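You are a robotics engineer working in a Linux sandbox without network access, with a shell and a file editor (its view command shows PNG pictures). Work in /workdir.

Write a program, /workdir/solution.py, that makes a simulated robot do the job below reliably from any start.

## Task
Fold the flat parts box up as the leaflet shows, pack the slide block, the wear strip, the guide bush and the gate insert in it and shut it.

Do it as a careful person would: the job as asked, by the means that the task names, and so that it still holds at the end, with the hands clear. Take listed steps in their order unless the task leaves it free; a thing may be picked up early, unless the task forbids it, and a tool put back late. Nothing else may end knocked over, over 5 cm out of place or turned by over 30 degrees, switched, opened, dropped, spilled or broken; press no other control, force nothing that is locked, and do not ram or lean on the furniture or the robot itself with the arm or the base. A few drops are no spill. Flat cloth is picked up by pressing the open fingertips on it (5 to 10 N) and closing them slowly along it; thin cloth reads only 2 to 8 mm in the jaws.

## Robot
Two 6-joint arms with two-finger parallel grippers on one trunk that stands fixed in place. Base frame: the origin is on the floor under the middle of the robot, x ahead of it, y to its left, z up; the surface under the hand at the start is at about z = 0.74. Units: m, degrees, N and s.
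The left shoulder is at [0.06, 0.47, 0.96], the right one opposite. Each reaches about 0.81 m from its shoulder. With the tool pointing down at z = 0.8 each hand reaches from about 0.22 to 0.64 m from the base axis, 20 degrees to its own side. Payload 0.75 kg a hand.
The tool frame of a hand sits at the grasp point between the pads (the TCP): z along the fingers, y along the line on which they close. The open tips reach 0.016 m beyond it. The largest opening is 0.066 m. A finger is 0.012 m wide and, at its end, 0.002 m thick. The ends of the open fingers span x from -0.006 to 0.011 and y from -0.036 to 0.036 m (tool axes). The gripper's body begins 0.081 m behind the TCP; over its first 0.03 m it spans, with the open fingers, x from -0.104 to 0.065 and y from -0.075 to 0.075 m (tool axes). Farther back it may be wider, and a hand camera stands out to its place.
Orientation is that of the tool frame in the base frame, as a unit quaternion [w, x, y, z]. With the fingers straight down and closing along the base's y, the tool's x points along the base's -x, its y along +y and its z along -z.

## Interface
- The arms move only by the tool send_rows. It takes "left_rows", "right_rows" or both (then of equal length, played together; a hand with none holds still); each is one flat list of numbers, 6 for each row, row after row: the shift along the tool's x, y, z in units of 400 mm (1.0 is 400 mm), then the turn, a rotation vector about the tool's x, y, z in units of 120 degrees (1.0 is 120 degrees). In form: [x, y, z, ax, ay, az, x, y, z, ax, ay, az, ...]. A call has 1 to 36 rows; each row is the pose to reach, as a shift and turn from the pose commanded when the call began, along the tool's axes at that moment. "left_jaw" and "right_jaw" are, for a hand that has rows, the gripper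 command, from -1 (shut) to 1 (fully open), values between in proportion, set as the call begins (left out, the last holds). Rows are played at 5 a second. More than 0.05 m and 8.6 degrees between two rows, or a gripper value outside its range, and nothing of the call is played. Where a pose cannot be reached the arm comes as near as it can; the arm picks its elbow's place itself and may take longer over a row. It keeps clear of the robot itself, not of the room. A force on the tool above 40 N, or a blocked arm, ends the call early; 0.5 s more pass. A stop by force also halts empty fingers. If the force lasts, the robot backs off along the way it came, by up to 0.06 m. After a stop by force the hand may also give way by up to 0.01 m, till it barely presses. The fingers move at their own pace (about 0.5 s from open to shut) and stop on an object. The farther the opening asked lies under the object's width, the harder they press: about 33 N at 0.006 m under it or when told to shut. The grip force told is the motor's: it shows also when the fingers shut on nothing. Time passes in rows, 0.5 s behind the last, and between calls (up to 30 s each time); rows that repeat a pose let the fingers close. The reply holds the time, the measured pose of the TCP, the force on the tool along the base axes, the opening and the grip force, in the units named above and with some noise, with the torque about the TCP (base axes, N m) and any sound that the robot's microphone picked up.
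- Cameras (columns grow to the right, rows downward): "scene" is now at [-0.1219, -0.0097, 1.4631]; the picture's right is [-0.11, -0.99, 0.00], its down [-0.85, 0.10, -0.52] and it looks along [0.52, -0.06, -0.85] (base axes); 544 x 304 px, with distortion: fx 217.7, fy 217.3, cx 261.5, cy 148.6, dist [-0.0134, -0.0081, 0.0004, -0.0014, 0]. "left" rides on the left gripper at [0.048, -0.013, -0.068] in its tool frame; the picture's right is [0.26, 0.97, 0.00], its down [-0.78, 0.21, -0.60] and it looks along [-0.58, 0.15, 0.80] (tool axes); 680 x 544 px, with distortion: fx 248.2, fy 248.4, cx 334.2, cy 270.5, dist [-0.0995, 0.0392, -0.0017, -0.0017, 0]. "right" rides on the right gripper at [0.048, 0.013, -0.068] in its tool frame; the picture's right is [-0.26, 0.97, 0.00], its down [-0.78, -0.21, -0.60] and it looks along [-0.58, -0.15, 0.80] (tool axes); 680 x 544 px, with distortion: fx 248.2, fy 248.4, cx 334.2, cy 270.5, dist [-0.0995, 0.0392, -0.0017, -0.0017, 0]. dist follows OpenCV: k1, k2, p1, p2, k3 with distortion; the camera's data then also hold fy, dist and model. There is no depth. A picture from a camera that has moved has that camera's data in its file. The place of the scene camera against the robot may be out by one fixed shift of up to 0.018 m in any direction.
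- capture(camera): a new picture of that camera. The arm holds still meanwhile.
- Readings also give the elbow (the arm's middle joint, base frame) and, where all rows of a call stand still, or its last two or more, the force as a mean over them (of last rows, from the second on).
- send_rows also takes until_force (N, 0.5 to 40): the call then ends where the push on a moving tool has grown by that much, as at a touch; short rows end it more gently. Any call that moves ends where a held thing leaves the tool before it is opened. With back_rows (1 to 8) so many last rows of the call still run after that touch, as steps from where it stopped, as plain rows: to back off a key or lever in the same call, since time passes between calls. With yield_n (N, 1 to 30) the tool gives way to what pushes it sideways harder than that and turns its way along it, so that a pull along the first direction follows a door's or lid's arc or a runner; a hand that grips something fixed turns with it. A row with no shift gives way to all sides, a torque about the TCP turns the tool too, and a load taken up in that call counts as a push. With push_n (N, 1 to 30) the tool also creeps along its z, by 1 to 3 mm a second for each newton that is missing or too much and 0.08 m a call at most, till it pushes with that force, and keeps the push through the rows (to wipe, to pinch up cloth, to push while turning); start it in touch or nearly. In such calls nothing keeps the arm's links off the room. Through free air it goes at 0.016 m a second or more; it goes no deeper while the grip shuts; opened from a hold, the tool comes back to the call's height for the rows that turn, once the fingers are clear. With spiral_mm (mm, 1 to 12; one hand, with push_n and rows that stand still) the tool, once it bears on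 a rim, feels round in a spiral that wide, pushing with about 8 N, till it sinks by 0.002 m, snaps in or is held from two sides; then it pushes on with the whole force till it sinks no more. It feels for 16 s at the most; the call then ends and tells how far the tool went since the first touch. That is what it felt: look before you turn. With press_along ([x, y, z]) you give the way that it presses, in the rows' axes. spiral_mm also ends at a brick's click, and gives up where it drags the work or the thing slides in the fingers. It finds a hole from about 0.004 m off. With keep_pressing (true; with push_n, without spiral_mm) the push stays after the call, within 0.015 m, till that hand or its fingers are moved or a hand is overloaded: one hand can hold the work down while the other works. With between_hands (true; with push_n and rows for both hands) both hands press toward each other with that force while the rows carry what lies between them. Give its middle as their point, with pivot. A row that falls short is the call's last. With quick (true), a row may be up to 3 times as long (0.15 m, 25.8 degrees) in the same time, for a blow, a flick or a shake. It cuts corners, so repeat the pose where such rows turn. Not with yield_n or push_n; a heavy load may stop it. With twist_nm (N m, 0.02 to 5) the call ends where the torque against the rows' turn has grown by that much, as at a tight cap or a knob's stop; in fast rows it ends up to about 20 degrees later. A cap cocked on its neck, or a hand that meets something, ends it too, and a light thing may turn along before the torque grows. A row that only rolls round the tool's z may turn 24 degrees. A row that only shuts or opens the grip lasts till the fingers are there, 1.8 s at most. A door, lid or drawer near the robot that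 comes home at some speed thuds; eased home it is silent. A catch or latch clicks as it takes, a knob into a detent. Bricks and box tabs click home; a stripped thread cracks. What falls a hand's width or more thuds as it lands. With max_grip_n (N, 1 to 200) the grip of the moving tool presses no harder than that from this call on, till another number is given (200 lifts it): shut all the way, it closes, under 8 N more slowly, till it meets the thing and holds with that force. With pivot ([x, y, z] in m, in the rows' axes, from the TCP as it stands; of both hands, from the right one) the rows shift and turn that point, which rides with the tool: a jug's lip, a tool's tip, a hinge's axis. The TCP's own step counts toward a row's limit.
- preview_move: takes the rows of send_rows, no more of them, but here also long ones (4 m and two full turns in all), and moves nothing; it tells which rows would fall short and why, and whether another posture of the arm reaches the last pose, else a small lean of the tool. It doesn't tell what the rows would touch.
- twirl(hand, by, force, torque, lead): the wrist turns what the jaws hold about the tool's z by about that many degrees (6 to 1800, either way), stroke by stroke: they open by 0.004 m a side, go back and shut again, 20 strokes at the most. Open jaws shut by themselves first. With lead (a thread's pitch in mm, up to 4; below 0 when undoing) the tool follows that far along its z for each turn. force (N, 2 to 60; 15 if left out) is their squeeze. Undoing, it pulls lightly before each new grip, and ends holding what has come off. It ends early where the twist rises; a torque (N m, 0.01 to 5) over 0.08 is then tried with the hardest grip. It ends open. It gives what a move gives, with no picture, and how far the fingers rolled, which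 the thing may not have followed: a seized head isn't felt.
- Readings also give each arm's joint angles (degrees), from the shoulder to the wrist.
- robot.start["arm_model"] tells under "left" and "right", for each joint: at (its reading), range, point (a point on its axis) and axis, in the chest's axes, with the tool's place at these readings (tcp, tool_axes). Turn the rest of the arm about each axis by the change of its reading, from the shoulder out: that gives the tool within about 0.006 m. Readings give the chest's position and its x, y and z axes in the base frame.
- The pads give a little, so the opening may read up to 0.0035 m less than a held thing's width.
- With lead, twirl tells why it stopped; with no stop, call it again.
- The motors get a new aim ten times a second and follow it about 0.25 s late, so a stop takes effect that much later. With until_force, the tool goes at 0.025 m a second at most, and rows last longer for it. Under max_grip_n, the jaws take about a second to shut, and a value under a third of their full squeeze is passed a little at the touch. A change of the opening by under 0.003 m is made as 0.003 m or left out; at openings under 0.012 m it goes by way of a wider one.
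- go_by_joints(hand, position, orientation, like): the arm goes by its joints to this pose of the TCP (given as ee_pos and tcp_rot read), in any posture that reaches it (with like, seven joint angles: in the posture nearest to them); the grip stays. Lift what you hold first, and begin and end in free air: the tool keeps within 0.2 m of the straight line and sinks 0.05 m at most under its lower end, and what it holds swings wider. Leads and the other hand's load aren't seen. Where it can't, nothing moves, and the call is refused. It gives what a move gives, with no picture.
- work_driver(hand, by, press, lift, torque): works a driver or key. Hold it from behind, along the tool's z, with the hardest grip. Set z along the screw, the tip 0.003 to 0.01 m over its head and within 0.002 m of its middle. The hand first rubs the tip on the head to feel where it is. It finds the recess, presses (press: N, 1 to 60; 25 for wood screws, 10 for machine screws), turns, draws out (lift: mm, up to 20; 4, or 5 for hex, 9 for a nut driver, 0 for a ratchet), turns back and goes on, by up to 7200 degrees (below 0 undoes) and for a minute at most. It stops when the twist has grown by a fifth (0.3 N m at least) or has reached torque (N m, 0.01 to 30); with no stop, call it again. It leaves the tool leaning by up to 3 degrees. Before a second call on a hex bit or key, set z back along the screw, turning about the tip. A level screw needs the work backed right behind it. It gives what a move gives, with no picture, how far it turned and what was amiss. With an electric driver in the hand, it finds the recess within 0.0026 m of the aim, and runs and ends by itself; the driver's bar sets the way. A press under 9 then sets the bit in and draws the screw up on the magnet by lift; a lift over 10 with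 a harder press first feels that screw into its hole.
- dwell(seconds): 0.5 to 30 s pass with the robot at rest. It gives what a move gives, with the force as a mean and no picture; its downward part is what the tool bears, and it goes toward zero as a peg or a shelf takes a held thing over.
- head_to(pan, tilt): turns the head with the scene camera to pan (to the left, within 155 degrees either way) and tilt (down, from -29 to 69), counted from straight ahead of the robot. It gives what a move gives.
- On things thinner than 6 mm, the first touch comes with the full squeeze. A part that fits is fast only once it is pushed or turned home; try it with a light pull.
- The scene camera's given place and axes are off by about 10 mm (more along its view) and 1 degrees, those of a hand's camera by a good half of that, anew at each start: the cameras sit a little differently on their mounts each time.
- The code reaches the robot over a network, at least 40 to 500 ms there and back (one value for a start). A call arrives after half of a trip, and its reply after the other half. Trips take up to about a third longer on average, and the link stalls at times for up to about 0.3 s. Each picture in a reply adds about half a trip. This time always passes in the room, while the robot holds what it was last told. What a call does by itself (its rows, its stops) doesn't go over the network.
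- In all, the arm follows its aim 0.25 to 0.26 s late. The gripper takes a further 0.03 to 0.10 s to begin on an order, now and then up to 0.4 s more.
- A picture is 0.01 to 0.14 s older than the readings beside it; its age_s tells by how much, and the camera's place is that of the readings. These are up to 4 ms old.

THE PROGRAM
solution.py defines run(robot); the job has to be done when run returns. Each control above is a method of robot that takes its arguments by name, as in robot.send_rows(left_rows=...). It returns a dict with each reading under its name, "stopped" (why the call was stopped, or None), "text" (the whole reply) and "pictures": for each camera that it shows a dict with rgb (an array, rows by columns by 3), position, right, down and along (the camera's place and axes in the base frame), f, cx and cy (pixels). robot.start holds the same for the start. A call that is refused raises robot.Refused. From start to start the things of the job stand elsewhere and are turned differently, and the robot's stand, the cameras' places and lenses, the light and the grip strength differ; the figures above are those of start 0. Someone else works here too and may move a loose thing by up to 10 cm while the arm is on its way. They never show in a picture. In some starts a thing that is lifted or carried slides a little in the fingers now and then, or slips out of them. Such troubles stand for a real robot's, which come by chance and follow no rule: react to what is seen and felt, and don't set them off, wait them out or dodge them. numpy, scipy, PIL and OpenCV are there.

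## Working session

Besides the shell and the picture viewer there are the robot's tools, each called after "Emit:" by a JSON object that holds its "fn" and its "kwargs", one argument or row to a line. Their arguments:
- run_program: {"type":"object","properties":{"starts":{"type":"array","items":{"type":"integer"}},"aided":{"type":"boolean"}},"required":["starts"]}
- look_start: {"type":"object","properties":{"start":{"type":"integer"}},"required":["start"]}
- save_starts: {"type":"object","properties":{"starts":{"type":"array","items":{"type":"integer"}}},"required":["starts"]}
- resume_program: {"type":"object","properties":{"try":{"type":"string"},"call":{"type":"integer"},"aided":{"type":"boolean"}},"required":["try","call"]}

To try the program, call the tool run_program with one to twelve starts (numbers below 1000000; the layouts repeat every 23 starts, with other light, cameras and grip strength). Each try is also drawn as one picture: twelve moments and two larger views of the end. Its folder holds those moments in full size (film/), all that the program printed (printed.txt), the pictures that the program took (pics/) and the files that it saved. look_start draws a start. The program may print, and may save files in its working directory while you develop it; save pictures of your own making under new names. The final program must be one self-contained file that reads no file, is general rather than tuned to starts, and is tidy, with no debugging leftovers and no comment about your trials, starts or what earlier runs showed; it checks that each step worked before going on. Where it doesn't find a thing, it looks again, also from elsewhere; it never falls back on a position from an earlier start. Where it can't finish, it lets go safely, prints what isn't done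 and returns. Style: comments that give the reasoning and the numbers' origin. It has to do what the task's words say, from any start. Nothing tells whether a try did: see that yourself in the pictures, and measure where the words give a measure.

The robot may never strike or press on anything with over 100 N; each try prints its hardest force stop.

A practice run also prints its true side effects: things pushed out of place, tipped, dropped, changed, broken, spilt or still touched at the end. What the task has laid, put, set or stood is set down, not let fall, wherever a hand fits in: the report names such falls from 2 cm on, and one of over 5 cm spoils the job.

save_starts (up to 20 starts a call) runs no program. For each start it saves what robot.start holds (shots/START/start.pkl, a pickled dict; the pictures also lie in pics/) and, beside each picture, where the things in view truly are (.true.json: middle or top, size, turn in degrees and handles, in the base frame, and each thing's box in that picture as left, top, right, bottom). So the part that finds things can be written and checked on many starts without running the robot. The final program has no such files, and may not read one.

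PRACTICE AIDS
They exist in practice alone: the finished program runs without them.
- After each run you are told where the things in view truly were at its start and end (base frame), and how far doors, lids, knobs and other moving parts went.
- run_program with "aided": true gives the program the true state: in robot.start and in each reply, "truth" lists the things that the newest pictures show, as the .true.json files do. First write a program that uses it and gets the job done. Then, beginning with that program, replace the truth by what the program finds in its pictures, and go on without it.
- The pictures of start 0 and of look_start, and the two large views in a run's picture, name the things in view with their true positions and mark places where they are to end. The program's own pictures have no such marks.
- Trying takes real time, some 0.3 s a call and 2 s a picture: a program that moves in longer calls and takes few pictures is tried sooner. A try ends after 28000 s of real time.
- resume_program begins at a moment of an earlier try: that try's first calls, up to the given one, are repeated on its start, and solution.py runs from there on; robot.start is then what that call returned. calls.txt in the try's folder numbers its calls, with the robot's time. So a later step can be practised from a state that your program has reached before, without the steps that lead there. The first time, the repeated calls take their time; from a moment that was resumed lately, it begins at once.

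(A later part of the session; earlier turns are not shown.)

```bash
cd /workdir; cat src/n_job.py
```

```text
# ---------------------------------------------------------------- the job
# Where the box best stands for each step (x, y, yaw). Flat panels are prised up with their crease
# pointing at the right shoulder, as the wrist can lean both ways only about that line; the roll
# and the packing need the box within the left arm's reach too.
FOR_SIDES, FOR_FRONT, FOR_ROLL = (0.335, -0.30, -66), (0.37, -0.27, -150), (0.36, -0.17, -83)
FOR_WINGS, FOR_FLAP, FOR_PACKING = (0.31, -0.335, -65), (0.33, -0.19, -156), (0.33, -0.10, -155)
EARS = {"right front ear": FOR_SIDES, "left front ear": FOR_FRONT, "right back ear": FOR_FRONT, "left back ear": FOR_FRONT}
GOOD_FIT = 0.62   # share of the borders found; a wrong pose finds under half


class Job:
    def __init__(self, robot):
        self.hands = Hands(robot)
        self.box = self.bench = None
        self.views = []   # pictures of the box since it was last touched
        self.parts = {}   # where each part was last seen
        self.scene_error = np.eye(4)
        self.stumbled = False   # whether the last attempt ended in a mishap

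    # ---- seeing
    def scene(self):
        view = View(self.hands.robot.capture(camera="scene")["pictures"]["scene"])
        view.camera = view.camera @ self.scene_error
        height, width = view.hidden.shape
        deck = np.vstack([view.project([(NEAR_LIMIT, y, TABLE) for y in np.linspace(0.6, -0.8, 15)]), (width, height), (0, height)])
        view.hidden |= cv2.fillPoly(np.zeros((height, width), np.uint8), [deck.astype(np.int32)], 1) > 0
        keep(self.hands, view, 'scene')  #DBG
        return view

    def park(self, *arms):
        for arm in arms:
            if apart(arm.aim, PARK[arm.name])[0] > 20 * MM:
                self.hands.go(arm, PARK[arm.name])

    def survey(self):
        """Find the blank, calibrate on it, and map the free table. It must lie still through all of it."""
        hands = self.hands
        for pan, tilt in ((-15, 54), (-15, 54), (-35, 50), (5, 50)):
            try:
                self.park(*hands.arms)
                hands.take(hands.robot.head_to(pan=pan, tilt=tilt))
                before = search_box(self.scene(), Box(0, 0, 0))
                if before is None:
                    continue
                self.box = calibrate(hands, before)
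                scene = self.scene()
                after = search_box(scene, before)
                if after is None or moved(before, after):
                    continue
                given = scene.camera
                scene.camera = self.box.frame @ inverse(after.frame) @ given
                align_camera(scene, self.box, 10 * MM, 3 * MM)
                self.scene_error = inverse(given) @ scene.camera
                calibrated(self)  #DBG
                self.look_over({}, count=2)
                self.bench = Bench([scene, self.scene()], self.box)
                return
            except Mishap as why:
                print("looking again:", why)
                self.let_go()
        raise GiveUp("the flat box was not found")

    def fits(self, unsure, slack, guesses=({},)):
        """Fit the box to the newest pictures, starting from each guess at its folds; True if one agrees with them."""
        box = max((follow(self.views[-3:], self.box.bent(**guess), unsure, slack) for guess in guesses), key=lambda box: box.support)
        box = judged(self, box, unsure)  #DBG
        good = box.fit > GOOD_FIT and all(box.doubt[name] < 3 * DEG for name in unsure)
        self.box = box if good else self.box
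        return good

    def take_overviews(self, unsure, count):
        arm, box = self.hands.right, self.box
        target = np.mean([points.mean(0) for points in (box.rims(["floor", "lid"]), box.rims(unsure or ["floor"]))], 0)
        for _ in range(count):
            self.hands.go(arm, overview(arm, target, box.frame[:3, 1], 0.31, self.views[-2:]))
            self.views.append(self.hands.look(arm))

    def look_over(self, unsure, guesses=({},), count=1):
        """Find the box after it was touched. If it is not as expected, look from elsewhere, then search the table."""
        self.take_overviews(unsure, count)
        if self.fits(unsure, 24 * MM, guesses):
            return
        self.views = self.views[-1:]
        self.take_overviews(unsure, 1)
        if self.fits(unsure, 40 * MM, guesses):
            return
        for widen in (0, 30):
            self.park(*self.hands.arms)
            self.box = search_box(self.scene(), self.box, self.bench) or self.box
            self.views = []
            self.take_overviews(unsure, 3)
            bent = {name: int(angle / DEG) for name, angle in self.box.folds.items() if widen and angle > 10 * DEG}
            if self.fits({**{name: (angle - widen, angle + widen) for name, angle in bent.items()}, **unsure}, 24 * MM, guesses):
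                return
        raise GiveUp("the box cannot be made out")

    def approach(self, T):
        """Bring the right hand over its work, and make sure from there that the box is still where it was."""
        arm, planned = self.hands.right, self.box
        self.hands.go(arm, T)
        self.views.append(self.hands.look(arm))
        if not self.fits({}, 8 * MM):
            self.views = []
            self.look_over({}, count=2)
            self.hands.go(arm, T)
        if moved(planned, self.box):
            raise Mishap("the box has been moved")

    # ---- trying, and trying again
    def let_go(self):
        """Open a little, draw the fingers straight out and rise; the left hand goes home."""
        hands = self.hands
        for arm in hands.arms:
            for _ in range(3):
                try:
                    arm.restart()
                    if carry(arm.tool, TIP)[2] < TABLE + 0.16:
                        hands.move(arm, raised(arm.aim, 3 * MM), jaw=min(arm.width + 14 * MM, OPEN), max_grip_n=FULL_GRIP)
                        hands.move(arm, backed(arm.aim, 40 * MM), raised(backed(arm.aim, 40 * MM), 60 * MM))
                    if arm is hands.left:
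                        self.park(arm)
                    break
                except Mishap as why:
                    print("letting go:", why)

    def attempt(self, action, unsure, guesses=({},)):
        """Do something to the box, then see what has come of it."""
        hands, self.stumbled = self.hands, False
        for step in (action, lambda: None, lambda: None):
            try:
                step()
                self.views = [hands.look(hands.right)]
                return self.look_over(unsure, guesses)
            except Mishap as why:
                print("mishap:", why)
                log('  MISHAP', why)  #DBG
                self.stumbled = True
                self.let_go()
        raise GiveUp("the right hand cannot move freely")

    def stand(self, wanted, ease, drift=(0, 0, 0)):
        """Slide the box to where the next step has room and ease, unless it has them already."""
        def slide():
            means = (Tow if upright_sides(self.box) else Drag)(self.hands, self.hands.right, self.bench.route(self.box, place))
            self.approach(means.hover)
            means.run(self.bench.route(self.box, place))
            self.box = place.changed(self.box.folds)

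        for _ in range(3):
            place = self.bench.stand(self.box, wanted, ease, drift, not self.stumbled)
            if not moved(self.box, place):
                return
            log(' slide to', bstr(place)[:24])  #DBG
            self.attempt(slide, {})

    # ---- folding
    def angle(self, name):
        return self.box.folds[name] / DEG

    def prise_up(self, name, along, wanted, ease=lambda box: np.inf):
        """Bring a flat panel to rest at 20 degrees or more, so that a finger fits under its edge."""
        def fork(box):
            return Fork(self.hands, self.hands.right, box, name, along)

        def pump():
            self.approach(fork(self.box).hover)
            working = fork(self.box)
            try:
                working.pump()
            finally:
                self.box = self.box.changed(shift=working.slid())
                working.leave()

        drift = -PANELS[name][1] * 35 * MM
        for _ in range(6):
            if self.angle(name) >= 20:
                return
            self.stand(wanted, lambda box: min(fork(box).ease, ease(box.changed(shift=box.frame[:3, :3] @ drift))), drift)
            log(' pump', name)  #DBG
            self.attempt(pump, {name: (-4, 50)})
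        if self.angle(name) < 17:
            raise GiveUp(f"the {name} does not come up")

    def crease(self, name, along, wanted, enough, deepest=136, stages=None):
        """Fold a panel until it rests at `enough` degrees."""
        def grip(box, depth=22 * MM):
            states = [box.changed({name: angle * DEG}) for angle in np.linspace(50, deepest, 4)]
            return edge_grip(self.hands, self.hands.right, name, along, states, depth)

        def bend():
            steep = self.angle(name) > 50
            held = grip(self.box, 13 * MM if steep and stages else 22 * MM)
            self.approach(raised(held.tool(self.box.changed({name: 90 * DEG})), 80 * MM) if steep else held.hover)
            if steep:
                held.take(self.box, 40 * MM)
                held.check()
            else:
                held.scoop(self.box, self.box.changed({name: max(self.angle(name) + 10, min(self.angle(name) + 27, 55)) * DEG}))
            self.box = held.box
            held.bend(90, 2)
            held.bend(deepest)
            if steep and stages:
                return held.flatten(stages)
            held.bend(0.6 * (deepest - 15) + 6, 1)
            if not stages:
                return held.release(44 * MM)
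            held.take_higher(9 * MM)
            held.bend(deepest)
            held.flatten(stages)

        for _ in range(4):
            self.prise_up(name, along, wanted, lambda box: grip(box).ease)
            self.stand(wanted, lambda box: grip(box).ease)
            log(' bend', name)  #DBG
            self.attempt(bend, {name: (0, 110), **{ear: (-16, 0) for ear in family(name)[1:]}})
            if self.angle(name) >= enough:
                return
        raise GiveUp(f"the {name} does not stay up")

    def ear(self, name):
        side = PANELS[name][0]

        def grip(box):
            return ear_grip(self.hands, self.hands.right, box, name)

        def turn_in():
            held = grip(self.box)
            self.approach(held.hover)
            rest, upright = self.box.folds[side], self.box.changed({side: 86 * DEG})
            # The open jaws meet the leaning ear half way; their squeeze then sets the side upright.
            T = held.tool(upright)
            T[:2, 3] += (carry(held.tool(self.box), TIP) - carry(T, TIP))[:2] / 2
            held.take(upright, 44 * MM, T)
            held.check()
            # The box would spin with the ear, unless the side's far end is levered onto the table.
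            outward = PANELS[name][1]
            corner = carry(upright.frame, (91.4 * PANELS[side][1] + 68 * outward) * MM)
            held.slant = about(corner, upright.frame[:3, :3] @ np.cross(outward, Z) * 5 * DEG)
            held.bend(45, 0)  #DBG
            log(peek(self.hands, held.arm), held.arm.lag() / MM)  #DBG
            held.bend(110, 0)  #DBG
            log('    ', peek(self.hands, held.arm), held.arm.lag() / MM)  #DBG
            held.bend(163, 0)
            log('    ', peek(self.hands, held.arm), held.arm.lag() / MM)  #DBG
            held.bend(90, 0)
            held.slant = np.eye(4)
            held.release(30 * MM)
            self.box = held.box.changed({side: rest})

        for _ in range(4):
            if self.angle(name) >= 78:
                return
            self.stand(EARS[name], lambda box: grip(box).ease)
            log(' ear', name)  #DBG
            self.attempt(turn_in, {name: (-30, 110)})
        if self.angle(name) < 78:
            raise GiveUp(f"the {name} does not stay in")

    def roll(self):
        hands = self.hands

        def roll_over():
            self.approach(Roll(hands, self.box).hover)
            hold = holding_grip(hands, self.box)
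            hands.go(hands.left, hold.hover)
            hold.take(self.box, 26 * MM)
            hold.check()
            hold.bring(self.box.bent(left_side=80), 10)
            self.box, self.views = hold.box, [hands.look(hands.right)]
            self.fits({}, 8 * MM)
            roll = Roll(hands, self.box)
            roll.raise_wall(hold)
            # The wall's spring has shoved the box by some millimetres, and each counts for a degree of the wall.
            self.box = self.box.bent(front=80, left_side=92, left_front_ear=88, right_front_ear=88)
            self.views = [hands.look(hands.right)]
            self.fits({}, 12 * MM)
            roll.box = self.box
            roll.hook()
            hands.play(hands.left, [Push(hold.tool(hold.box), -Z * force) for force in (12, 6, 0)])
            hold.release(26 * MM)
            roll.lock()
            self.park(hands.left)
            roll.leave()

        locked = dict(front=90, top=80, inner=99, left_side=89, right_side=89, left_front_ear=90, right_front_ear=90)
        for _ in range(4):
            self.prise_up("front", 0, FOR_FRONT)
            self.stand(FOR_ROLL, lambda box: Roll(hands, box).ease())
            log(' roll')  #DBG
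            self.attempt(roll_over, {"front": (10, 94)}, (locked, dict(top=5), dict(top=35, inner=74)))
            # Only its tabs can hold the wall upright: left to itself it springs back to 45 degrees.
            if self.angle("front") > 84:
                return
        raise GiveUp("the front wall's tabs are not in their slots")

    def raise_back(self):
        """By a wing, bring back wall and lid upright; they sink back to about 45 degrees."""
        hands, left = self.hands, self.hands.left

        def holds(box):
            """The grip on a wing and, as the empty box would slide rather than bend, a pin on the floor's other half."""
            states = [box] + [box.bent(back=back, lid=0) for back in (45, 89)]
            choice = [(Grip(hands, hands.right, side + " wing", np.array([107 * s, 174, 0]) * MM + Z * CARD / 2, -s * X - Y, states),
                       *floor_pin(left, box, -52 * MM * s)) for side, s in SIDES.items()]
            return max(((min(grip.ease, ease), grip, pin) for grip, ease, pin in choice), key=lambda each: each[0])

        def lift():
            self.approach(holds(self.box)[1].hover)
            _, held, pin = holds(self.box)
            hands.go(left, raised(pin, HOVER))
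            hands.move(left, raised(pin, 6 * MM), step=20 * MM, jaw=0)
            hands.play(left, [Push(raised(pin, -0.1 * MM * force), -Z * force) for force in (0, 5, 10, 10)])
            held.take(self.box, 30 * MM)
            held.check()
            for back in (45, 89, 46):
                held.bring(held.box.bent(back=back, lid=0))
                log('    ', peek(hands, hands.right), hands.right.lag() / MM, 'gap %.0f' % (hand_gap(hands) / MM))  #DBG
            held.release(30 * MM)
            self.box = held.box
            hands.move(left, raised(pin, 10 * MM), raised(backed(pin, 60 * MM), 60 * MM), step=20 * MM)
            self.park(left)

        for _ in range(3):
            self.stand(FOR_PACKING, lambda box: min(holds(box)[0], packing_ease(left, box)))
            log(' lift')  #DBG
            self.attempt(lift, {"back": (0, 60), "lid": (-10, 40)})
            if self.angle("back") > 34:
                return
        raise GiveUp("the back wall does not come up")

    # ---- packing and shutting
    def find_part(self, name):
        """Look where the part was last seen, then along the table. A second picture from elsewhere tells its height."""
        hands, left = self.hands, self.hands.left
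        targets = [self.parts.pop(name)[:3, 3]] if name in self.parts else []
        targets += [np.array([x, y, TABLE]) for y in (0.15, -0.05, 0.33) for x in (0.42, 0.31, 0.53)] + [self.box.frame[:3, 3]]
        for target in targets:
            views = []
            while len(views) < 2:
                hands.go(left, overview(left, target, Y, 0.28, views))
                views.append(hands.look(left))
                seen = search_parts(views, target, 0.2, (TABLE + BOARD, TABLE + CARD / 2))
                parted(self, seen)  #DBG
                self.parts.update(seen)
                if name not in seen:
                    break
                target = seen[name][:3, 3]
            else:
                return
        raise GiveUp(f"the {name} was not found")

    def still_there(self, name):
        """Whether a picture from where the left hand is shows the part as last known."""
        known = self.parts[name]
        floor = known[2, 3] - PARTS[name][0][2] * MM / 2
        seen = search_parts([self.hands.look(self.hands.left)], known[:3, 3], 0.1, (floor,))
        parted(self, seen)  #DBG
        self.parts[name] = seen.get(name, known)
        return name in seen and apart(seen[name], known)[0] < 10 * MM

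    def pack(self, name):
        hands, left = self.hands, self.hands.left

        def plan():
            transfer = best_transfer(hands, name, self.parts, self.box)
            if transfer is None:
                raise Mishap(f"the {name} and its place are not both within reach")
            return transfer

        for _ in range(7):
            try:
                self.park(hands.right)
                self.find_part(name)
                if in_place(name, self.parts[name], self.box):
                    return
                hands.go(left, plan().hover)
                if not self.still_there(name):
                    continue
                transfer = plan()
                log('  ease %.0f room %.0f w %.0f lean %.0f' % (transfer.ease / DEG, transfer.room / MM, transfer.width / MM, np.degrees(np.arccos(-transfer.pick[2, 2]))))  #DBG
                if apart(left.aim, transfer.hover)[1] > 20 * DEG:
                    hands.go(left, transfer.hover)
                transfer.run()
                self.parts[name] = transfer.target
                if self.still_there(name) and in_place(name, self.parts[name], self.box):
                    return
            except Mishap as why:
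                print("mishap:", why)
                log('  MISHAP', why)  #DBG
                self.let_go()
            self.park(left)
            self.views = []
            self.look_over({}, count=2)
            self.stand(FOR_PACKING, lambda box: packing_ease(left, box))
        raise GiveUp(f"the {name} is not in the box")

    def shut(self):
        hands = self.hands

        def close():
            self.approach(Lid(hands, hands.right, self.box).hover)
            lid = Lid(hands, hands.right, self.box)
            lid.push_over()
            lid.tuck()

        self.park(hands.left)
        self.views = []
        self.look_over({}, count=2)
        for _ in range(3):
            self.stand(FOR_PACKING, lambda box: Lid(hands, hands.right, box).ease)
            log(' shut')  #DBG
            self.attempt(close, {"back": (14, 92), "lid": (-10, 100)}, (dict(back=88, lid=93, flap=86), dict(back=47, lid=41), {}))
            if self.angle("back") > 82 and self.angle("back") + self.angle("lid") > 174:
                return
        raise GiveUp("the lid does not stay shut")

    def steps(self):
        return ([("find the box", self.survey)]
                + [(f"raise the {side} side", lambda side=side: self.crease(side + " side", 0, FOR_SIDES, 78, stages=PRESS_DOWN)) for side in SIDES]
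                + [(f"turn the {ear} in", lambda ear=ear: self.ear(ear)) for ear in EARS]
                + [("crease the inner wall", lambda: self.crease("inner", 0, FOR_FRONT, 62, 140)),
                   ("roll the front wall and lock its tabs", self.roll)]
                + [(f"fold the {side} wing", lambda side=side: self.crease(side + " wing", 0.2, FOR_WINGS, 85, stages=PRESS_FLAT)) for side in SIDES]
                + [("fold the flap", lambda: self.crease("flap", 0, FOR_FLAP, 50, 113)), ("raise the back wall", self.raise_back)]
                + [(f"pack the {name}", lambda name=name: self.pack(name)) for name in PARTS]
                + [("shut the lid", self.shut)])


def moved(a, b):
    return np.hypot(a.x - b.x, a.y - b.y) > 10 * MM or abs(wrap(a.yaw - b.yaw)) > 4 * DEG


def run(robot):
    job = Job(robot)
    job, first = begin(job, robot)  #DBG
    left = job.steps()
    left = left[first:LAST]  #DBG
    try:
        while left:
            checkpoint(job, left[0][0])  #DBG
            left[0][1]()
            left.pop(0)
    except (GiveUp, Mishap) as why:
        print(f"Stopped: {why}. Not done: " + "; ".join(what for what, _ in left) + ".")
        log('GAVE UP', left[0][0], why)  #DBG
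        job.let_go()
    try:
        job.park(*job.hands.arms)
    except Mishap as why:
        print("The hands could not go home:", why)
    finish(job, left)  #DBG
```

```bash
cd /workdir; cat src/i_fold.py src/j_roll.py
```

```text
# ---------------------------------------------------------------- folding with one hand
HOVER = 0.11


class Fork:
    """One finger pins the card beside a crease while the other prises up the flat panel beyond it.

    The blank weighs too little to stay put against a crease, so something must hold it down."""

    def __init__(self, hands, arm, box, name, along):
        self.hands, self.arm = hands, arm
        poses = box.panel_poses()
        parent = poses[PANELS[name][0]]
        point, axis = crease_line(name)
        self.out = parent[:3, :3] @ PANELS[name][1]
        # The front wall is taken by the fold of its hem, since the hem itself stands up by then.
        edge = carry(poses["top"], crease_line("inner")[0]) if name == "front" else carry(poses[name], point + PANELS[name][1] * panel_length(name))
        reach = (edge - carry(parent, point)) @ self.out + CARD / 2 * np.sin(box.folds[name])
        self.inset = min(OPEN - 3.5 * MM - reach, 20 * MM)
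        self.span = self.inset + reach
        self.overhang = edge[2] - TABLE + 12 * MM if name == "front" else None
        self.start = self.pin = carry(parent, point + np.abs(axis) * along + Z * CARD / 2) - self.out * self.inset
        self.flat = -CARD / OPEN   # the tilt with one finger on the card and one on the table
        self.ease, self.side = max((arm.path_ease([self.goal(tilt, OPEN, side=side).T for tilt in np.radians([0, 15, 30, 44])]), side)
                                   for side in (1, -1))
        if min(self.pin[0], edge[0] + (self.pin - carry(parent, point))[0]) < NEAR_LIMIT - 0.01:
            self.ease = min(self.ease, 0)
        self.hover = raised(self.goal(0, OPEN).T, HOVER)

    def goal(self, tilt, opening, press=0, other=0, side=None):
        """The line of the jaws rises by tilt; the pinning finger presses with `press`, the other with `other`."""
        side = side or self.side
        R = axes(self.out * np.sin(tilt) - Z * np.cos(tilt), side * (self.out * np.cos(tilt) + Z * np.sin(tilt)))
        heel = 2 * MM * (tilt > 0)   # a tilted fingertip stands on the outer edge of its 2 mm end
        at = finger(-side, opening + 2 * heel)
        centre = at + (finger(side, opening) - at) * other / max(press + other, 1)
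        return Push(placed(self.pin - self.out * heel, R, at), -Z * (press + other), centre)

    def land(self, press):
        hands, arm = self.hands, self.arm
        T = self.goal(self.flat, OPEN).T
        if self.overhang:
            outside = pose(None, self.out * 18 * MM) @ T
            hands.move(arm, raised(outside, 70 * MM), raised(outside, self.overhang), step=15 * MM, jaw=OPEN)
        else:
            hands.move(arm, raised(T, 50 * MM), step=25 * MM, jaw=OPEN)
        hands.move(arm, raised(T, 6 * MM), step=15 * MM)
        hands.settle(arm)
        hands.play(arm, [T, self.goal(self.flat, OPEN, press / 2, 2), self.goal(self.flat, OPEN, press, 3)])

    def prise(self, span, squeeze, press, tilts, shove):
        """Squeeze the panel's edge toward the pin and tilt the hand: friction takes the edge along.

        The hand also shoves inward. Dragged the other way, the blank would load only the pin."""
        def goal(tilt, other=0):
            push = self.goal(tilt, span, press * (1 - 0.3 * tilt), other)
            push.force -= self.out * min(shove / self.arm.give(push, self.out), 6)
            return push

        self.hands.play(self.arm, [goal(self.flat, 3)] * 3, span - 18 * MM, max_grip_n=squeeze)
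        tips(self, 'squeezed (span %.1f)' % (span / MM))  #DBG
        for part in tilts:
            span = self.arm.width
            self.hands.play(self.arm, [goal(tilt) for tilt in np.radians(part)])
            tips(self, 'tilted')  #DBG

    def slid(self):
        """How far the pinning finger, and the blank under it, has slid."""
        return (carry(self.arm.tool, finger(-self.side, self.arm.width)) - self.start) * [1, 1, 0]

    def lower(self, tilt, press):
        """Let the panel go and put the free finger back on the table; the blank stays where it has slid to."""
        self.pin = self.pin - self.arm.lag(finger(-self.side, self.arm.width)) * [1, 1, 0]
        # Opening the jaws of a steeply tilted hand would drive the pinning finger into the table.
        self.hands.play(self.arm, [self.goal(t, self.arm.width, press) for t in np.linspace(tilt, 16 * DEG, 4)])
        self.hands.play(self.arm, [self.goal(t, OPEN, press) for t in np.linspace(14 * DEG, self.flat, 4)], OPEN)

    def pump(self):
        """Two strokes: the first breaks the crease, the second gets under the edge that then stands up."""
        self.land(18)
        self.prise(self.span, 10, 19, [(-1, 1, 3, 5, 7.5, 10), range(13, 38, 3)], 38 * MM)
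        self.lower(37 * DEG, 10)
        self.prise(self.span - 2 * MM, 7, 15, [range(2, 43, 4)], 19 * MM)

    def leave(self):
        """Open the jaws with the pinning finger kept in place, so that the panel springs back unhindered."""
        arm = self.arm
        T = placed(carry(arm.tool, finger(-self.side, arm.width)) + Z * 3 * MM, arm.aim[:3, :3], finger(-self.side))
        self.hands.move(arm, T, step=12 * MM, jaw=OPEN, max_grip_n=FULL_GRIP)
        self.hands.move(arm, raised(backed(T, 25 * MM), 25 * MM), raised(self.goal(0, OPEN).T, HOVER), step=20 * MM)


class Grip:
    """A panel held by its faces. Turning it presses its parent onto the table, which gives the counter-force."""

    def __init__(self, hands, arm, name, tips, inward, states, sides=(1, -1)):
        """The fingers point along `inward` and end at `tips`, both given in the flat blank."""
        self.hands, self.arm, self.name, self.box = hands, arm, name, states[0]
        self.slant = np.eye(4)   # how the hand departs from the box's true shape, to put a load on it
        poses = [box.panel_poses()[name] for box in states]
        seats = [placed(tips, axes(inward, side * Z)) for side in sides]
        self.ease, self.seat = max(((arm.path_ease([backed(poses[0] @ seat, 35 * MM)] + [T @ seat for T in poses]), seat) for seat in seats),
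                                   key=lambda pair: pair[0])
        self.hover = backed(self.tool(self.box), 30 * MM)
        self.hover = raised(self.hover, max(TABLE + 0.1 - carry(self.hover, TIP)[2], 30 * MM))

    def tool(self, box):
        return self.slant @ box.panel_poses()[self.name] @ self.seat

    def take(self, box, opening, T=None):
        self.box, T = box, self.tool(box) if T is None else T
        self.hands.move(self.arm, raised(backed(T, 35 * MM), 20 * MM), step=25 * MM, jaw=opening, max_grip_n=FULL_GRIP)
        self.hands.move(self.arm, backed(T, 30 * MM))
        self.hands.settle(self.arm)
        self.hands.move(self.arm, T)
        self.hands.set_jaws(self.arm, 0)
        log('   grip %.1f' % (self.arm.width / MM), self.arm.lag() / MM, end='')  #DBG

    def check(self):
        """Card in the jaws reads 1.8 mm, as the pads give; shut on nothing they read 0."""
        if not 0.8 * MM < self.arm.width < 6 * MM:
            raise Mishap(f"the {self.name} is not in the jaws")

    def scoop(self, box, held):
        """Take a panel that stands flatter than the hand can lean: the squeeze brings it up to the state `held`."""
        angle = np.arcsin(-self.tool(held)[2, 2])
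        point, out = crease_line(self.name)[0], PANELS[self.name][1]
        along = carry(self.seat, TIP) - point
        along -= out * np.dot(along, out)
        crossing = carry(box.panel_poses()[self.name], point + along + out * (panel_length(self.name) - 11 * MM))
        T = placed(crossing, self.tool(held)[:3, :3], TIP - Z * 10 * MM)
        T = backed(T, max(TABLE + 3 * MM + 15 * MM * np.cos(angle) - carry(T, TIP)[2], 0) / np.sin(angle))
        self.take(held, 30 * MM, T)
        # The squeeze can bring the panel upright only as the hand rises.
        self.box = self.box.changed(shift=(carry(T, TIP) - carry(self.tool(self.box), TIP)) * [1, 1, 0])
        self.hands.move(self.arm, self.tool(self.box), step=4 * MM)
        log('   risen %.1f' % (self.arm.width / MM), self.arm.lag() / MM)  #DBG
        self.check()

    def bring(self, box, press=0, step=10 * MM):
        n = max(len(line(self.tool(self.box), self.tool(box), step)), int(abs(box.folds[self.name] - self.box.folds[self.name]) / (6 * DEG)))
        # Where the arm is stiff, half a millimetre of error would use up a newton; so the aim also goes a little lower.
        path = [Push(raised(self.tool(blend(self.box, box, k / n)), -0.1 * MM * press), -Z * press) for k in range(n + 1)]
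        self.box = box
        self.hands.play(self.arm, path)

    def bend(self, degrees, press=3):
        self.bring(self.box.changed({self.name: degrees * DEG}), press)

    def take_higher(self, by):
        """Grip again nearer the edge. The panel must stand at rest, or it would lift the box with the finger."""
        self.hands.play(self.arm, [self.tool(self.box)] * 2, 26 * MM)
        self.seat = backed(self.seat, by)
        self.hands.move(self.arm, self.tool(self.box))
        self.hands.set_jaws(self.arm, 0)
        self.check()

    def flatten(self, stages):
        """Beyond 136 degrees the hand cannot lean with the panel; the upper finger presses it on alone.

        A stage is the jaws' opening (mm) and rows of the panel's angle, the hand's lean and the force."""
        upper = -1 if self.seat[2, 1] > 0 else 1
        spot = carry(self.seat, TIP) - Z * CARD / 2

        def goal(opening, angle, lean, force):
            R = self.tool(self.box.changed({self.name: (90 + lean) * DEG}))[:3, :3]
            at = finger(upper, max(opening * MM, CARD))
            point = carry(self.box.changed({self.name: angle * DEG}).panel_poses()[self.name], spot)
            return Push(placed(point, R, at), -Z * force, at)

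        try:
            for opening, rows in stages:
                self.hands.play(self.arm, [goal(opening, *row) for row in rows], opening * MM)
        except Mishap:
            pass   # stopped by force, the panel has been pressed as far as it goes
        log('   flatten', opening, peek(self.hands, self.arm), self.arm.force, self.arm.lag(self.arm.goal.at) / MM)  #DBG
        angle, lean, force = rows[-1]
        self.hands.play(self.arm, [goal(opening, a, min(lean, a - 90), force * max(a - 140, 0) / (angle - 140) / 2)
                                   for a in np.arange(angle, 90, -8)])
        self.hands.move(self.arm, raised(self.arm.aim, 70 * MM), step=20 * MM)

    def release(self, opening):
        T = self.tool(self.box)
        self.hands.play(self.arm, [T] * 2, opening)
        self.hands.move(self.arm, backed(T, 40 * MM), raised(backed(T, 40 * MM), 40 * MM), step=20 * MM)


# A crease springs back to 0.6 of what it was bent beyond 15 degrees, so only a panel pressed nearly
# flat stays upright. The sides' ears meet the walls at 150 degrees; the wings can go to 176.
PRESS_DOWN = [(0, [(140, 46, 6), (144, 46, 10), (146, 46, 12)]), (13, [(148, 46, 12), (148, 46, 12), (150, 40, 14), (151, 40, 16)])]
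PRESS_FLAT = [PRESS_DOWN[0], (13, [(149, 46, 12), (152, 40, 12)]), (20, [(156, 32, 13), (162, 24, 13)]),
              (26, [(167, 15, 13), (172, 8, 14), (176, 5, 15), (176, 5, 15)])]


def edge_grip(hands, arm, name, along, states, depth=22 * MM):
    point, axis = crease_line(name)
    out = PANELS[name][1]
    return Grip(hands, arm, name, point + np.abs(axis) * along + out * (panel_length(name) - depth), -out, states)


def ear_grip(hands, arm, box, name):
    """From above, on the upright side's ear, with ease to roll it in by 165 degrees."""
    side = PANELS[name][0]
    up = PANELS[side][1]
    states = [box.changed({side: 86 * DEG, name: angle}) for angle in np.linspace(box.folds[name], 165 * DEG, 5)]
    return Grip(hands, arm, name, crease_line(name)[0] + PANELS[name][1] * 34 * MM + up * 126 * MM, -up, states)


class Drag:
    """The fingertips press on a flat wing or ear and slide the blank: rubber grips card better than card does wood."""
    PRESS = 12

    def __init__(self, hands, arm, states):
        self.hands, self.arm = hands, arm
        few = states[:-1:3] + states[-1:]

        def merit(seat):
            path = [state.frame @ seat for state in few]
            ease, points = arm.path_ease(path), np.array(path)[:, :3, 3]
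            # Fingertips twist on the card unless they travel some 0.25 m for each radian that it is to turn.
            lacking = 0.25 * np.abs(wrap(np.diff([state.yaw for state in few]))) - np.linalg.norm(np.diff(points, axis=0), axis=1)
            return -9 if ease < 0 else (min(ease, 12 * DEG) - 4 * lacking.clip(0).sum() - 5 * max(NEAR_LIMIT - points[:, 0].min(), 0)
                                        - 0.02 * np.abs(arm.solve(path[0]) - arm.aim_joints).max())

        spots = [(sign * 107, 205) for sign in SIDES.values()]
        spots += [(sign * 116, y) for side, sign in SIDES.items() for y in (-96, 94) if states[0].folds[side + " side"] < 5 * DEG]
        self.seat = max((placed(np.r_[np.array(spot) * MM, CARD], axes(-Z, heading(roll)))
                         for spot in spots for roll in np.radians(np.arange(0, 360, 30))), key=merit)
        self.hover = raised(states[0].frame @ self.seat, HOVER)
        log('   drag', carry(self.seat, TIP)[:2] / MM, '%.2f' % merit(self.seat))  #DBG

    def run(self, states):
        hands, arm = self.hands, self.arm
        path = [states[0].frame @ self.seat]
        for state in states[1:]:
            path += line(path[-1], state.frame @ self.seat, 14 * MM)
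        hands.move(arm, raised(path[0], 6 * MM), step=20 * MM, jaw=20 * MM)
        hands.settle(arm)
        pulls = [Push(T, self.PRESS * (0.3 * unit(T[:3, 3] - last[:3, 3]) - Z)) for last, T in zip(path, path[1:])]
        hands.play(arm, [Push(path[0], -Z * share * self.PRESS) for share in (0, 0.5, 1)] + pulls
                   + [Push(path[-1], -Z * share * self.PRESS) for share in (1, 0.5, 0)])
        hands.move(arm, raised(path[-1], 10 * MM), raised(path[-1], HOVER), step=20 * MM)


class Tow:
    """Once a side stands up, it is the handle by which the box is slid."""

    def __init__(self, hands, arm, states):
        def grip(name):
            lifted = {name: min(states[0].folds[name] + 10 * DEG, 88 * DEG)}
            return edge_grip(hands, arm, name, 0, [state.changed(lifted) for state in states[::3] + states[-1:]])

        self.held = max((grip(name) for name in upright_sides(states[0])), key=lambda grip: grip.ease)
        self.hover = raised(self.held.tool(self.held.box), 80 * MM)

    def run(self, states):
        held = self.held
        states = [state.changed({held.name: held.box.folds[held.name]}) for state in states]
        held.take(states[0], 44 * MM)
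        held.check()
        held.hands.play(held.arm, [Push(held.tool(state), -Z) for state in states])
        held.box = states[-1]
        held.release(44 * MM)


def upright_sides(box):
    return [side + " side" for side in SIDES if box.folds[side + " side"] > 55 * DEG]
# ---------------------------------------------------------------- rolling the front wall
def holding_grip(hands, box):
    """The left hand's hold on the left back ear; it leans 36 degrees to leave the right hand room, its camera up."""
    inward = X * np.cos(36 * DEG) + Y * np.sin(36 * DEG)
    states = [box, box.bent(left_side=93)]
    grips = [Grip(hands, hands.left, "left back ear", np.array([-123, 102, 0]) * MM + Z * CARD / 2, inward, states, (side,))
             for side in (1, -1)]
    return min(grips, key=lambda grip: grip.tool(box)[2, 0])


class Roll:
    """The right hand straddles the front wall, raises it and hooks the inner wall down over the ears.

    Places are in mm and degrees in the box's axes, and are those of the outer fingertip."""
    ALONG = 28   # right of the middle, so that the left hand can press on the wall's other end

    def __init__(self, hands, box):
        self.hands, self.arm, self.box = hands, hands.right, box
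        self.hover = raised(self.straddle(-128, 0, 0, 66), 0.13)

    def straddle(self, y, z, tilt, opening, lean=0):
        """The hand tilts outward over the wall and leans along it, to the right."""
        R = self.box.frame[:3, :3] @ turn(X * tilt * DEG) @ turn(Y * lean * DEG) @ axes(-Z, -Y)
        return placed(carry(self.box.frame, np.array([self.ALONG, y, z]) * MM), R, finger(1, opening * MM))

    @staticmethod
    def under_wall(angle):
        """The fingertip 6 mm below the wall's top on its outer face; the tilt lifts the other finger over the hem."""
        tilt = 32 * np.clip((angle - 40) / 45, 0, 1)
        up = np.array([-np.cos(angle * DEG), np.sin(angle * DEG)])
        foot = np.array([-71.4, 1.4]) + 1.4 * np.array([-up[1], up[0]])
        back = np.array([-np.sin(tilt * DEG), np.cos(tilt * DEG)]) if angle < 90 - tilt else up
        return (*(foot + 55 * up - 6 * back), tilt)

    def ridge(self, y):
        """The left hand's shut tips on the wall's top, their 10 mm end across it."""
        R = self.box.frame[:3, :3] @ leaning(36 * DEG, -X, -X)
        return placed(carry(self.box.frame, np.array([-68, y, 55]) * MM), R, finger(1, 4 * MM))

    def ease(self):
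        rolling = [self.straddle(*self.under_wall(angle), 66) for angle in (20, 55, 90)] + [self.straddle(-73, 17, 0, 10, 27)]
        return min(self.arm.path_ease(rolling), self.hands.left.ease(self.ridge(-62)), holding_grip(self.hands, self.box).ease)

    def play(self, rows, push=0, **options):
        self.hands.play(self.arm, [Push(self.straddle(*row), self.box.frame[:3, 1] * push) for row in rows], **options)
        log('    ', peek(self.hands, self.arm), fing(self.arm, self.box), self.hands.left.lag() / MM)  #DBG

    def raise_wall(self, hold):
        hands, start = self.hands, self.box.folds["front"] / DEG
        y, z, tilt = self.under_wall(start)
        T = self.straddle(y - 6, z, tilt, 66)
        outside = self.straddle(y - 12, z, tilt, 66)
        hands.move(self.arm, raised(outside, 70 * MM), raised(outside, 20 * MM), step=20 * MM, jaw=OPEN)
        hands.move(self.arm, T)
        hands.settle(self.arm)
        self.play([(*self.under_wall(angle), 66) for angle in np.arange(start, max(47, start + 1), 4)], 1)
        # Only an upright side lets the inner wall pass; the press keeps the box from sliding.
        hold.bring(hold.box.bent(left_side=93), 10)
        hands.play(hands.left, [Push(hold.tool(hold.box), -Z * 18)] * 2)
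        self.play([(*self.under_wall(angle), 66) for angle in np.arange(84, max(47, start), -4)[::-1]], 3)

    def hook(self):
        """Close the inner finger onto the hem, which now points into the box, and take it down along the wall."""
        # A top that an earlier try has creased brings the hem that much further in; the wall then stays lower.
        ahead = max(self.box.folds["top"] / DEG - 6, 0)
        y0, z0, _ = self.under_wall(84 - 0.3 * ahead)
        for opening in (55, 44, 34):
            self.play([(y0, z0, 32, opening)], 2, jaw=opening * MM, max_grip_n=FULL_GRIP)
        # The inner wall must meet the ears while it lies level. Then it presses them down and so sets the
        # sides upright; if it meets them at over 17 degrees, friction locks them.
        y, z, _ = self.under_wall(77 - 0.2 * ahead)
        self.play([(y0 + (y - y0) * min(k / 3, 1), z - k / 2, 32 - 4 * k, 34, 3.3 * k) for k in range(1, 9)], 1)
        self.play([(y + 1, z, 0, w, 27) for z, w in ((42, 30), (38, 27), (34, 25), (30, 24))], 1, jaw=20 * MM, max_grip_n=10)
        self.play([(-77, z, 0, w, 27) for z, w in ((26, 22), (22, 20), (18, 18), (17, 16))], 1, jaw=12 * MM, max_grip_n=15)
        self.play([(-72.8, 17, 0, 10, 27)] * 4, jaw=0, max_grip_n=25)
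        if not 5 * MM < self.arm.width < 14 * MM:
            raise Mishap("the inner wall did not come down between the fingers")

    def lock(self):
        """The squeeze has brought the tabs over their slots; a press of some 17 N on the wall's top sends them home.

        The inner finger's friction would hold the inner wall up, so that hand slides down the wall meanwhile."""
        hands, left = self.hands, self.hands.left
        y = carry(inverse(self.box.frame) @ self.arm.tool, finger(1, self.arm.width))[1] / MM
        T, clicks = self.ridge(y + 5.5), hands.clicks
        hands.move(left, raised(backed(T, 50 * MM), 30 * MM), step=25 * MM, jaw=0)
        for _ in range(3):
            try:
                hands.move(left, raised(T, 8 * MM))
                hands.settle(left)
                hands.play(left, [Push(raised(T, -0.1 * MM * force), -Z * force) for force in (0, 6, 12, 16, 19, 21, 21)])
                log('     pressed', peek(hands, left), '%.1f' % (self.arm.width / MM), left.force, left.lag() / MM)  #DBG
                for squeeze in (4, 7, 7):
                    hands.set_jaws(self.arm, 0, squeeze)
                    log('     eased', peek(hands, left), '%.1f' % (self.arm.width / MM), left.force, left.lag() / MM)  #DBG
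                    hands.play(self.arm, [Push(self.straddle(y, z, 0, 9, 27), -Z * 10) for z in (19, 17, 15, 13, 11)])
                    log('     slid', peek(hands, left), fing(self.arm, self.box), left.force, self.arm.force)  #DBG
                    hands.play(self.arm, [self.straddle(y, z, 0, 9, 27) for z in (12, 12, 17, 22, 26)], 12 * MM, max_grip_n=FULL_GRIP)
                    log('     opened', peek(hands, left), fing(self.arm, self.box), left.force)  #DBG
                    if hands.clicks >= clicks + 2:
                        break
                hands.play(left, [Push(T, -Z * force) for force in (16, 10, 3)])
            except Mishap as why:
                print("pressing again:", why)
            if hands.clicks >= clicks + 2:
                break
            hands.set_jaws(self.arm, 0, 25)
        hands.move(left, backed(T, 20 * MM), raised(backed(T, 80 * MM), 40 * MM), step=20 * MM)

    def leave(self):
        self.hands.set_jaws(self.arm, 22 * MM)
        self.hands.move(self.arm, raised(self.arm.aim, 0.12), step=15 * MM)
```

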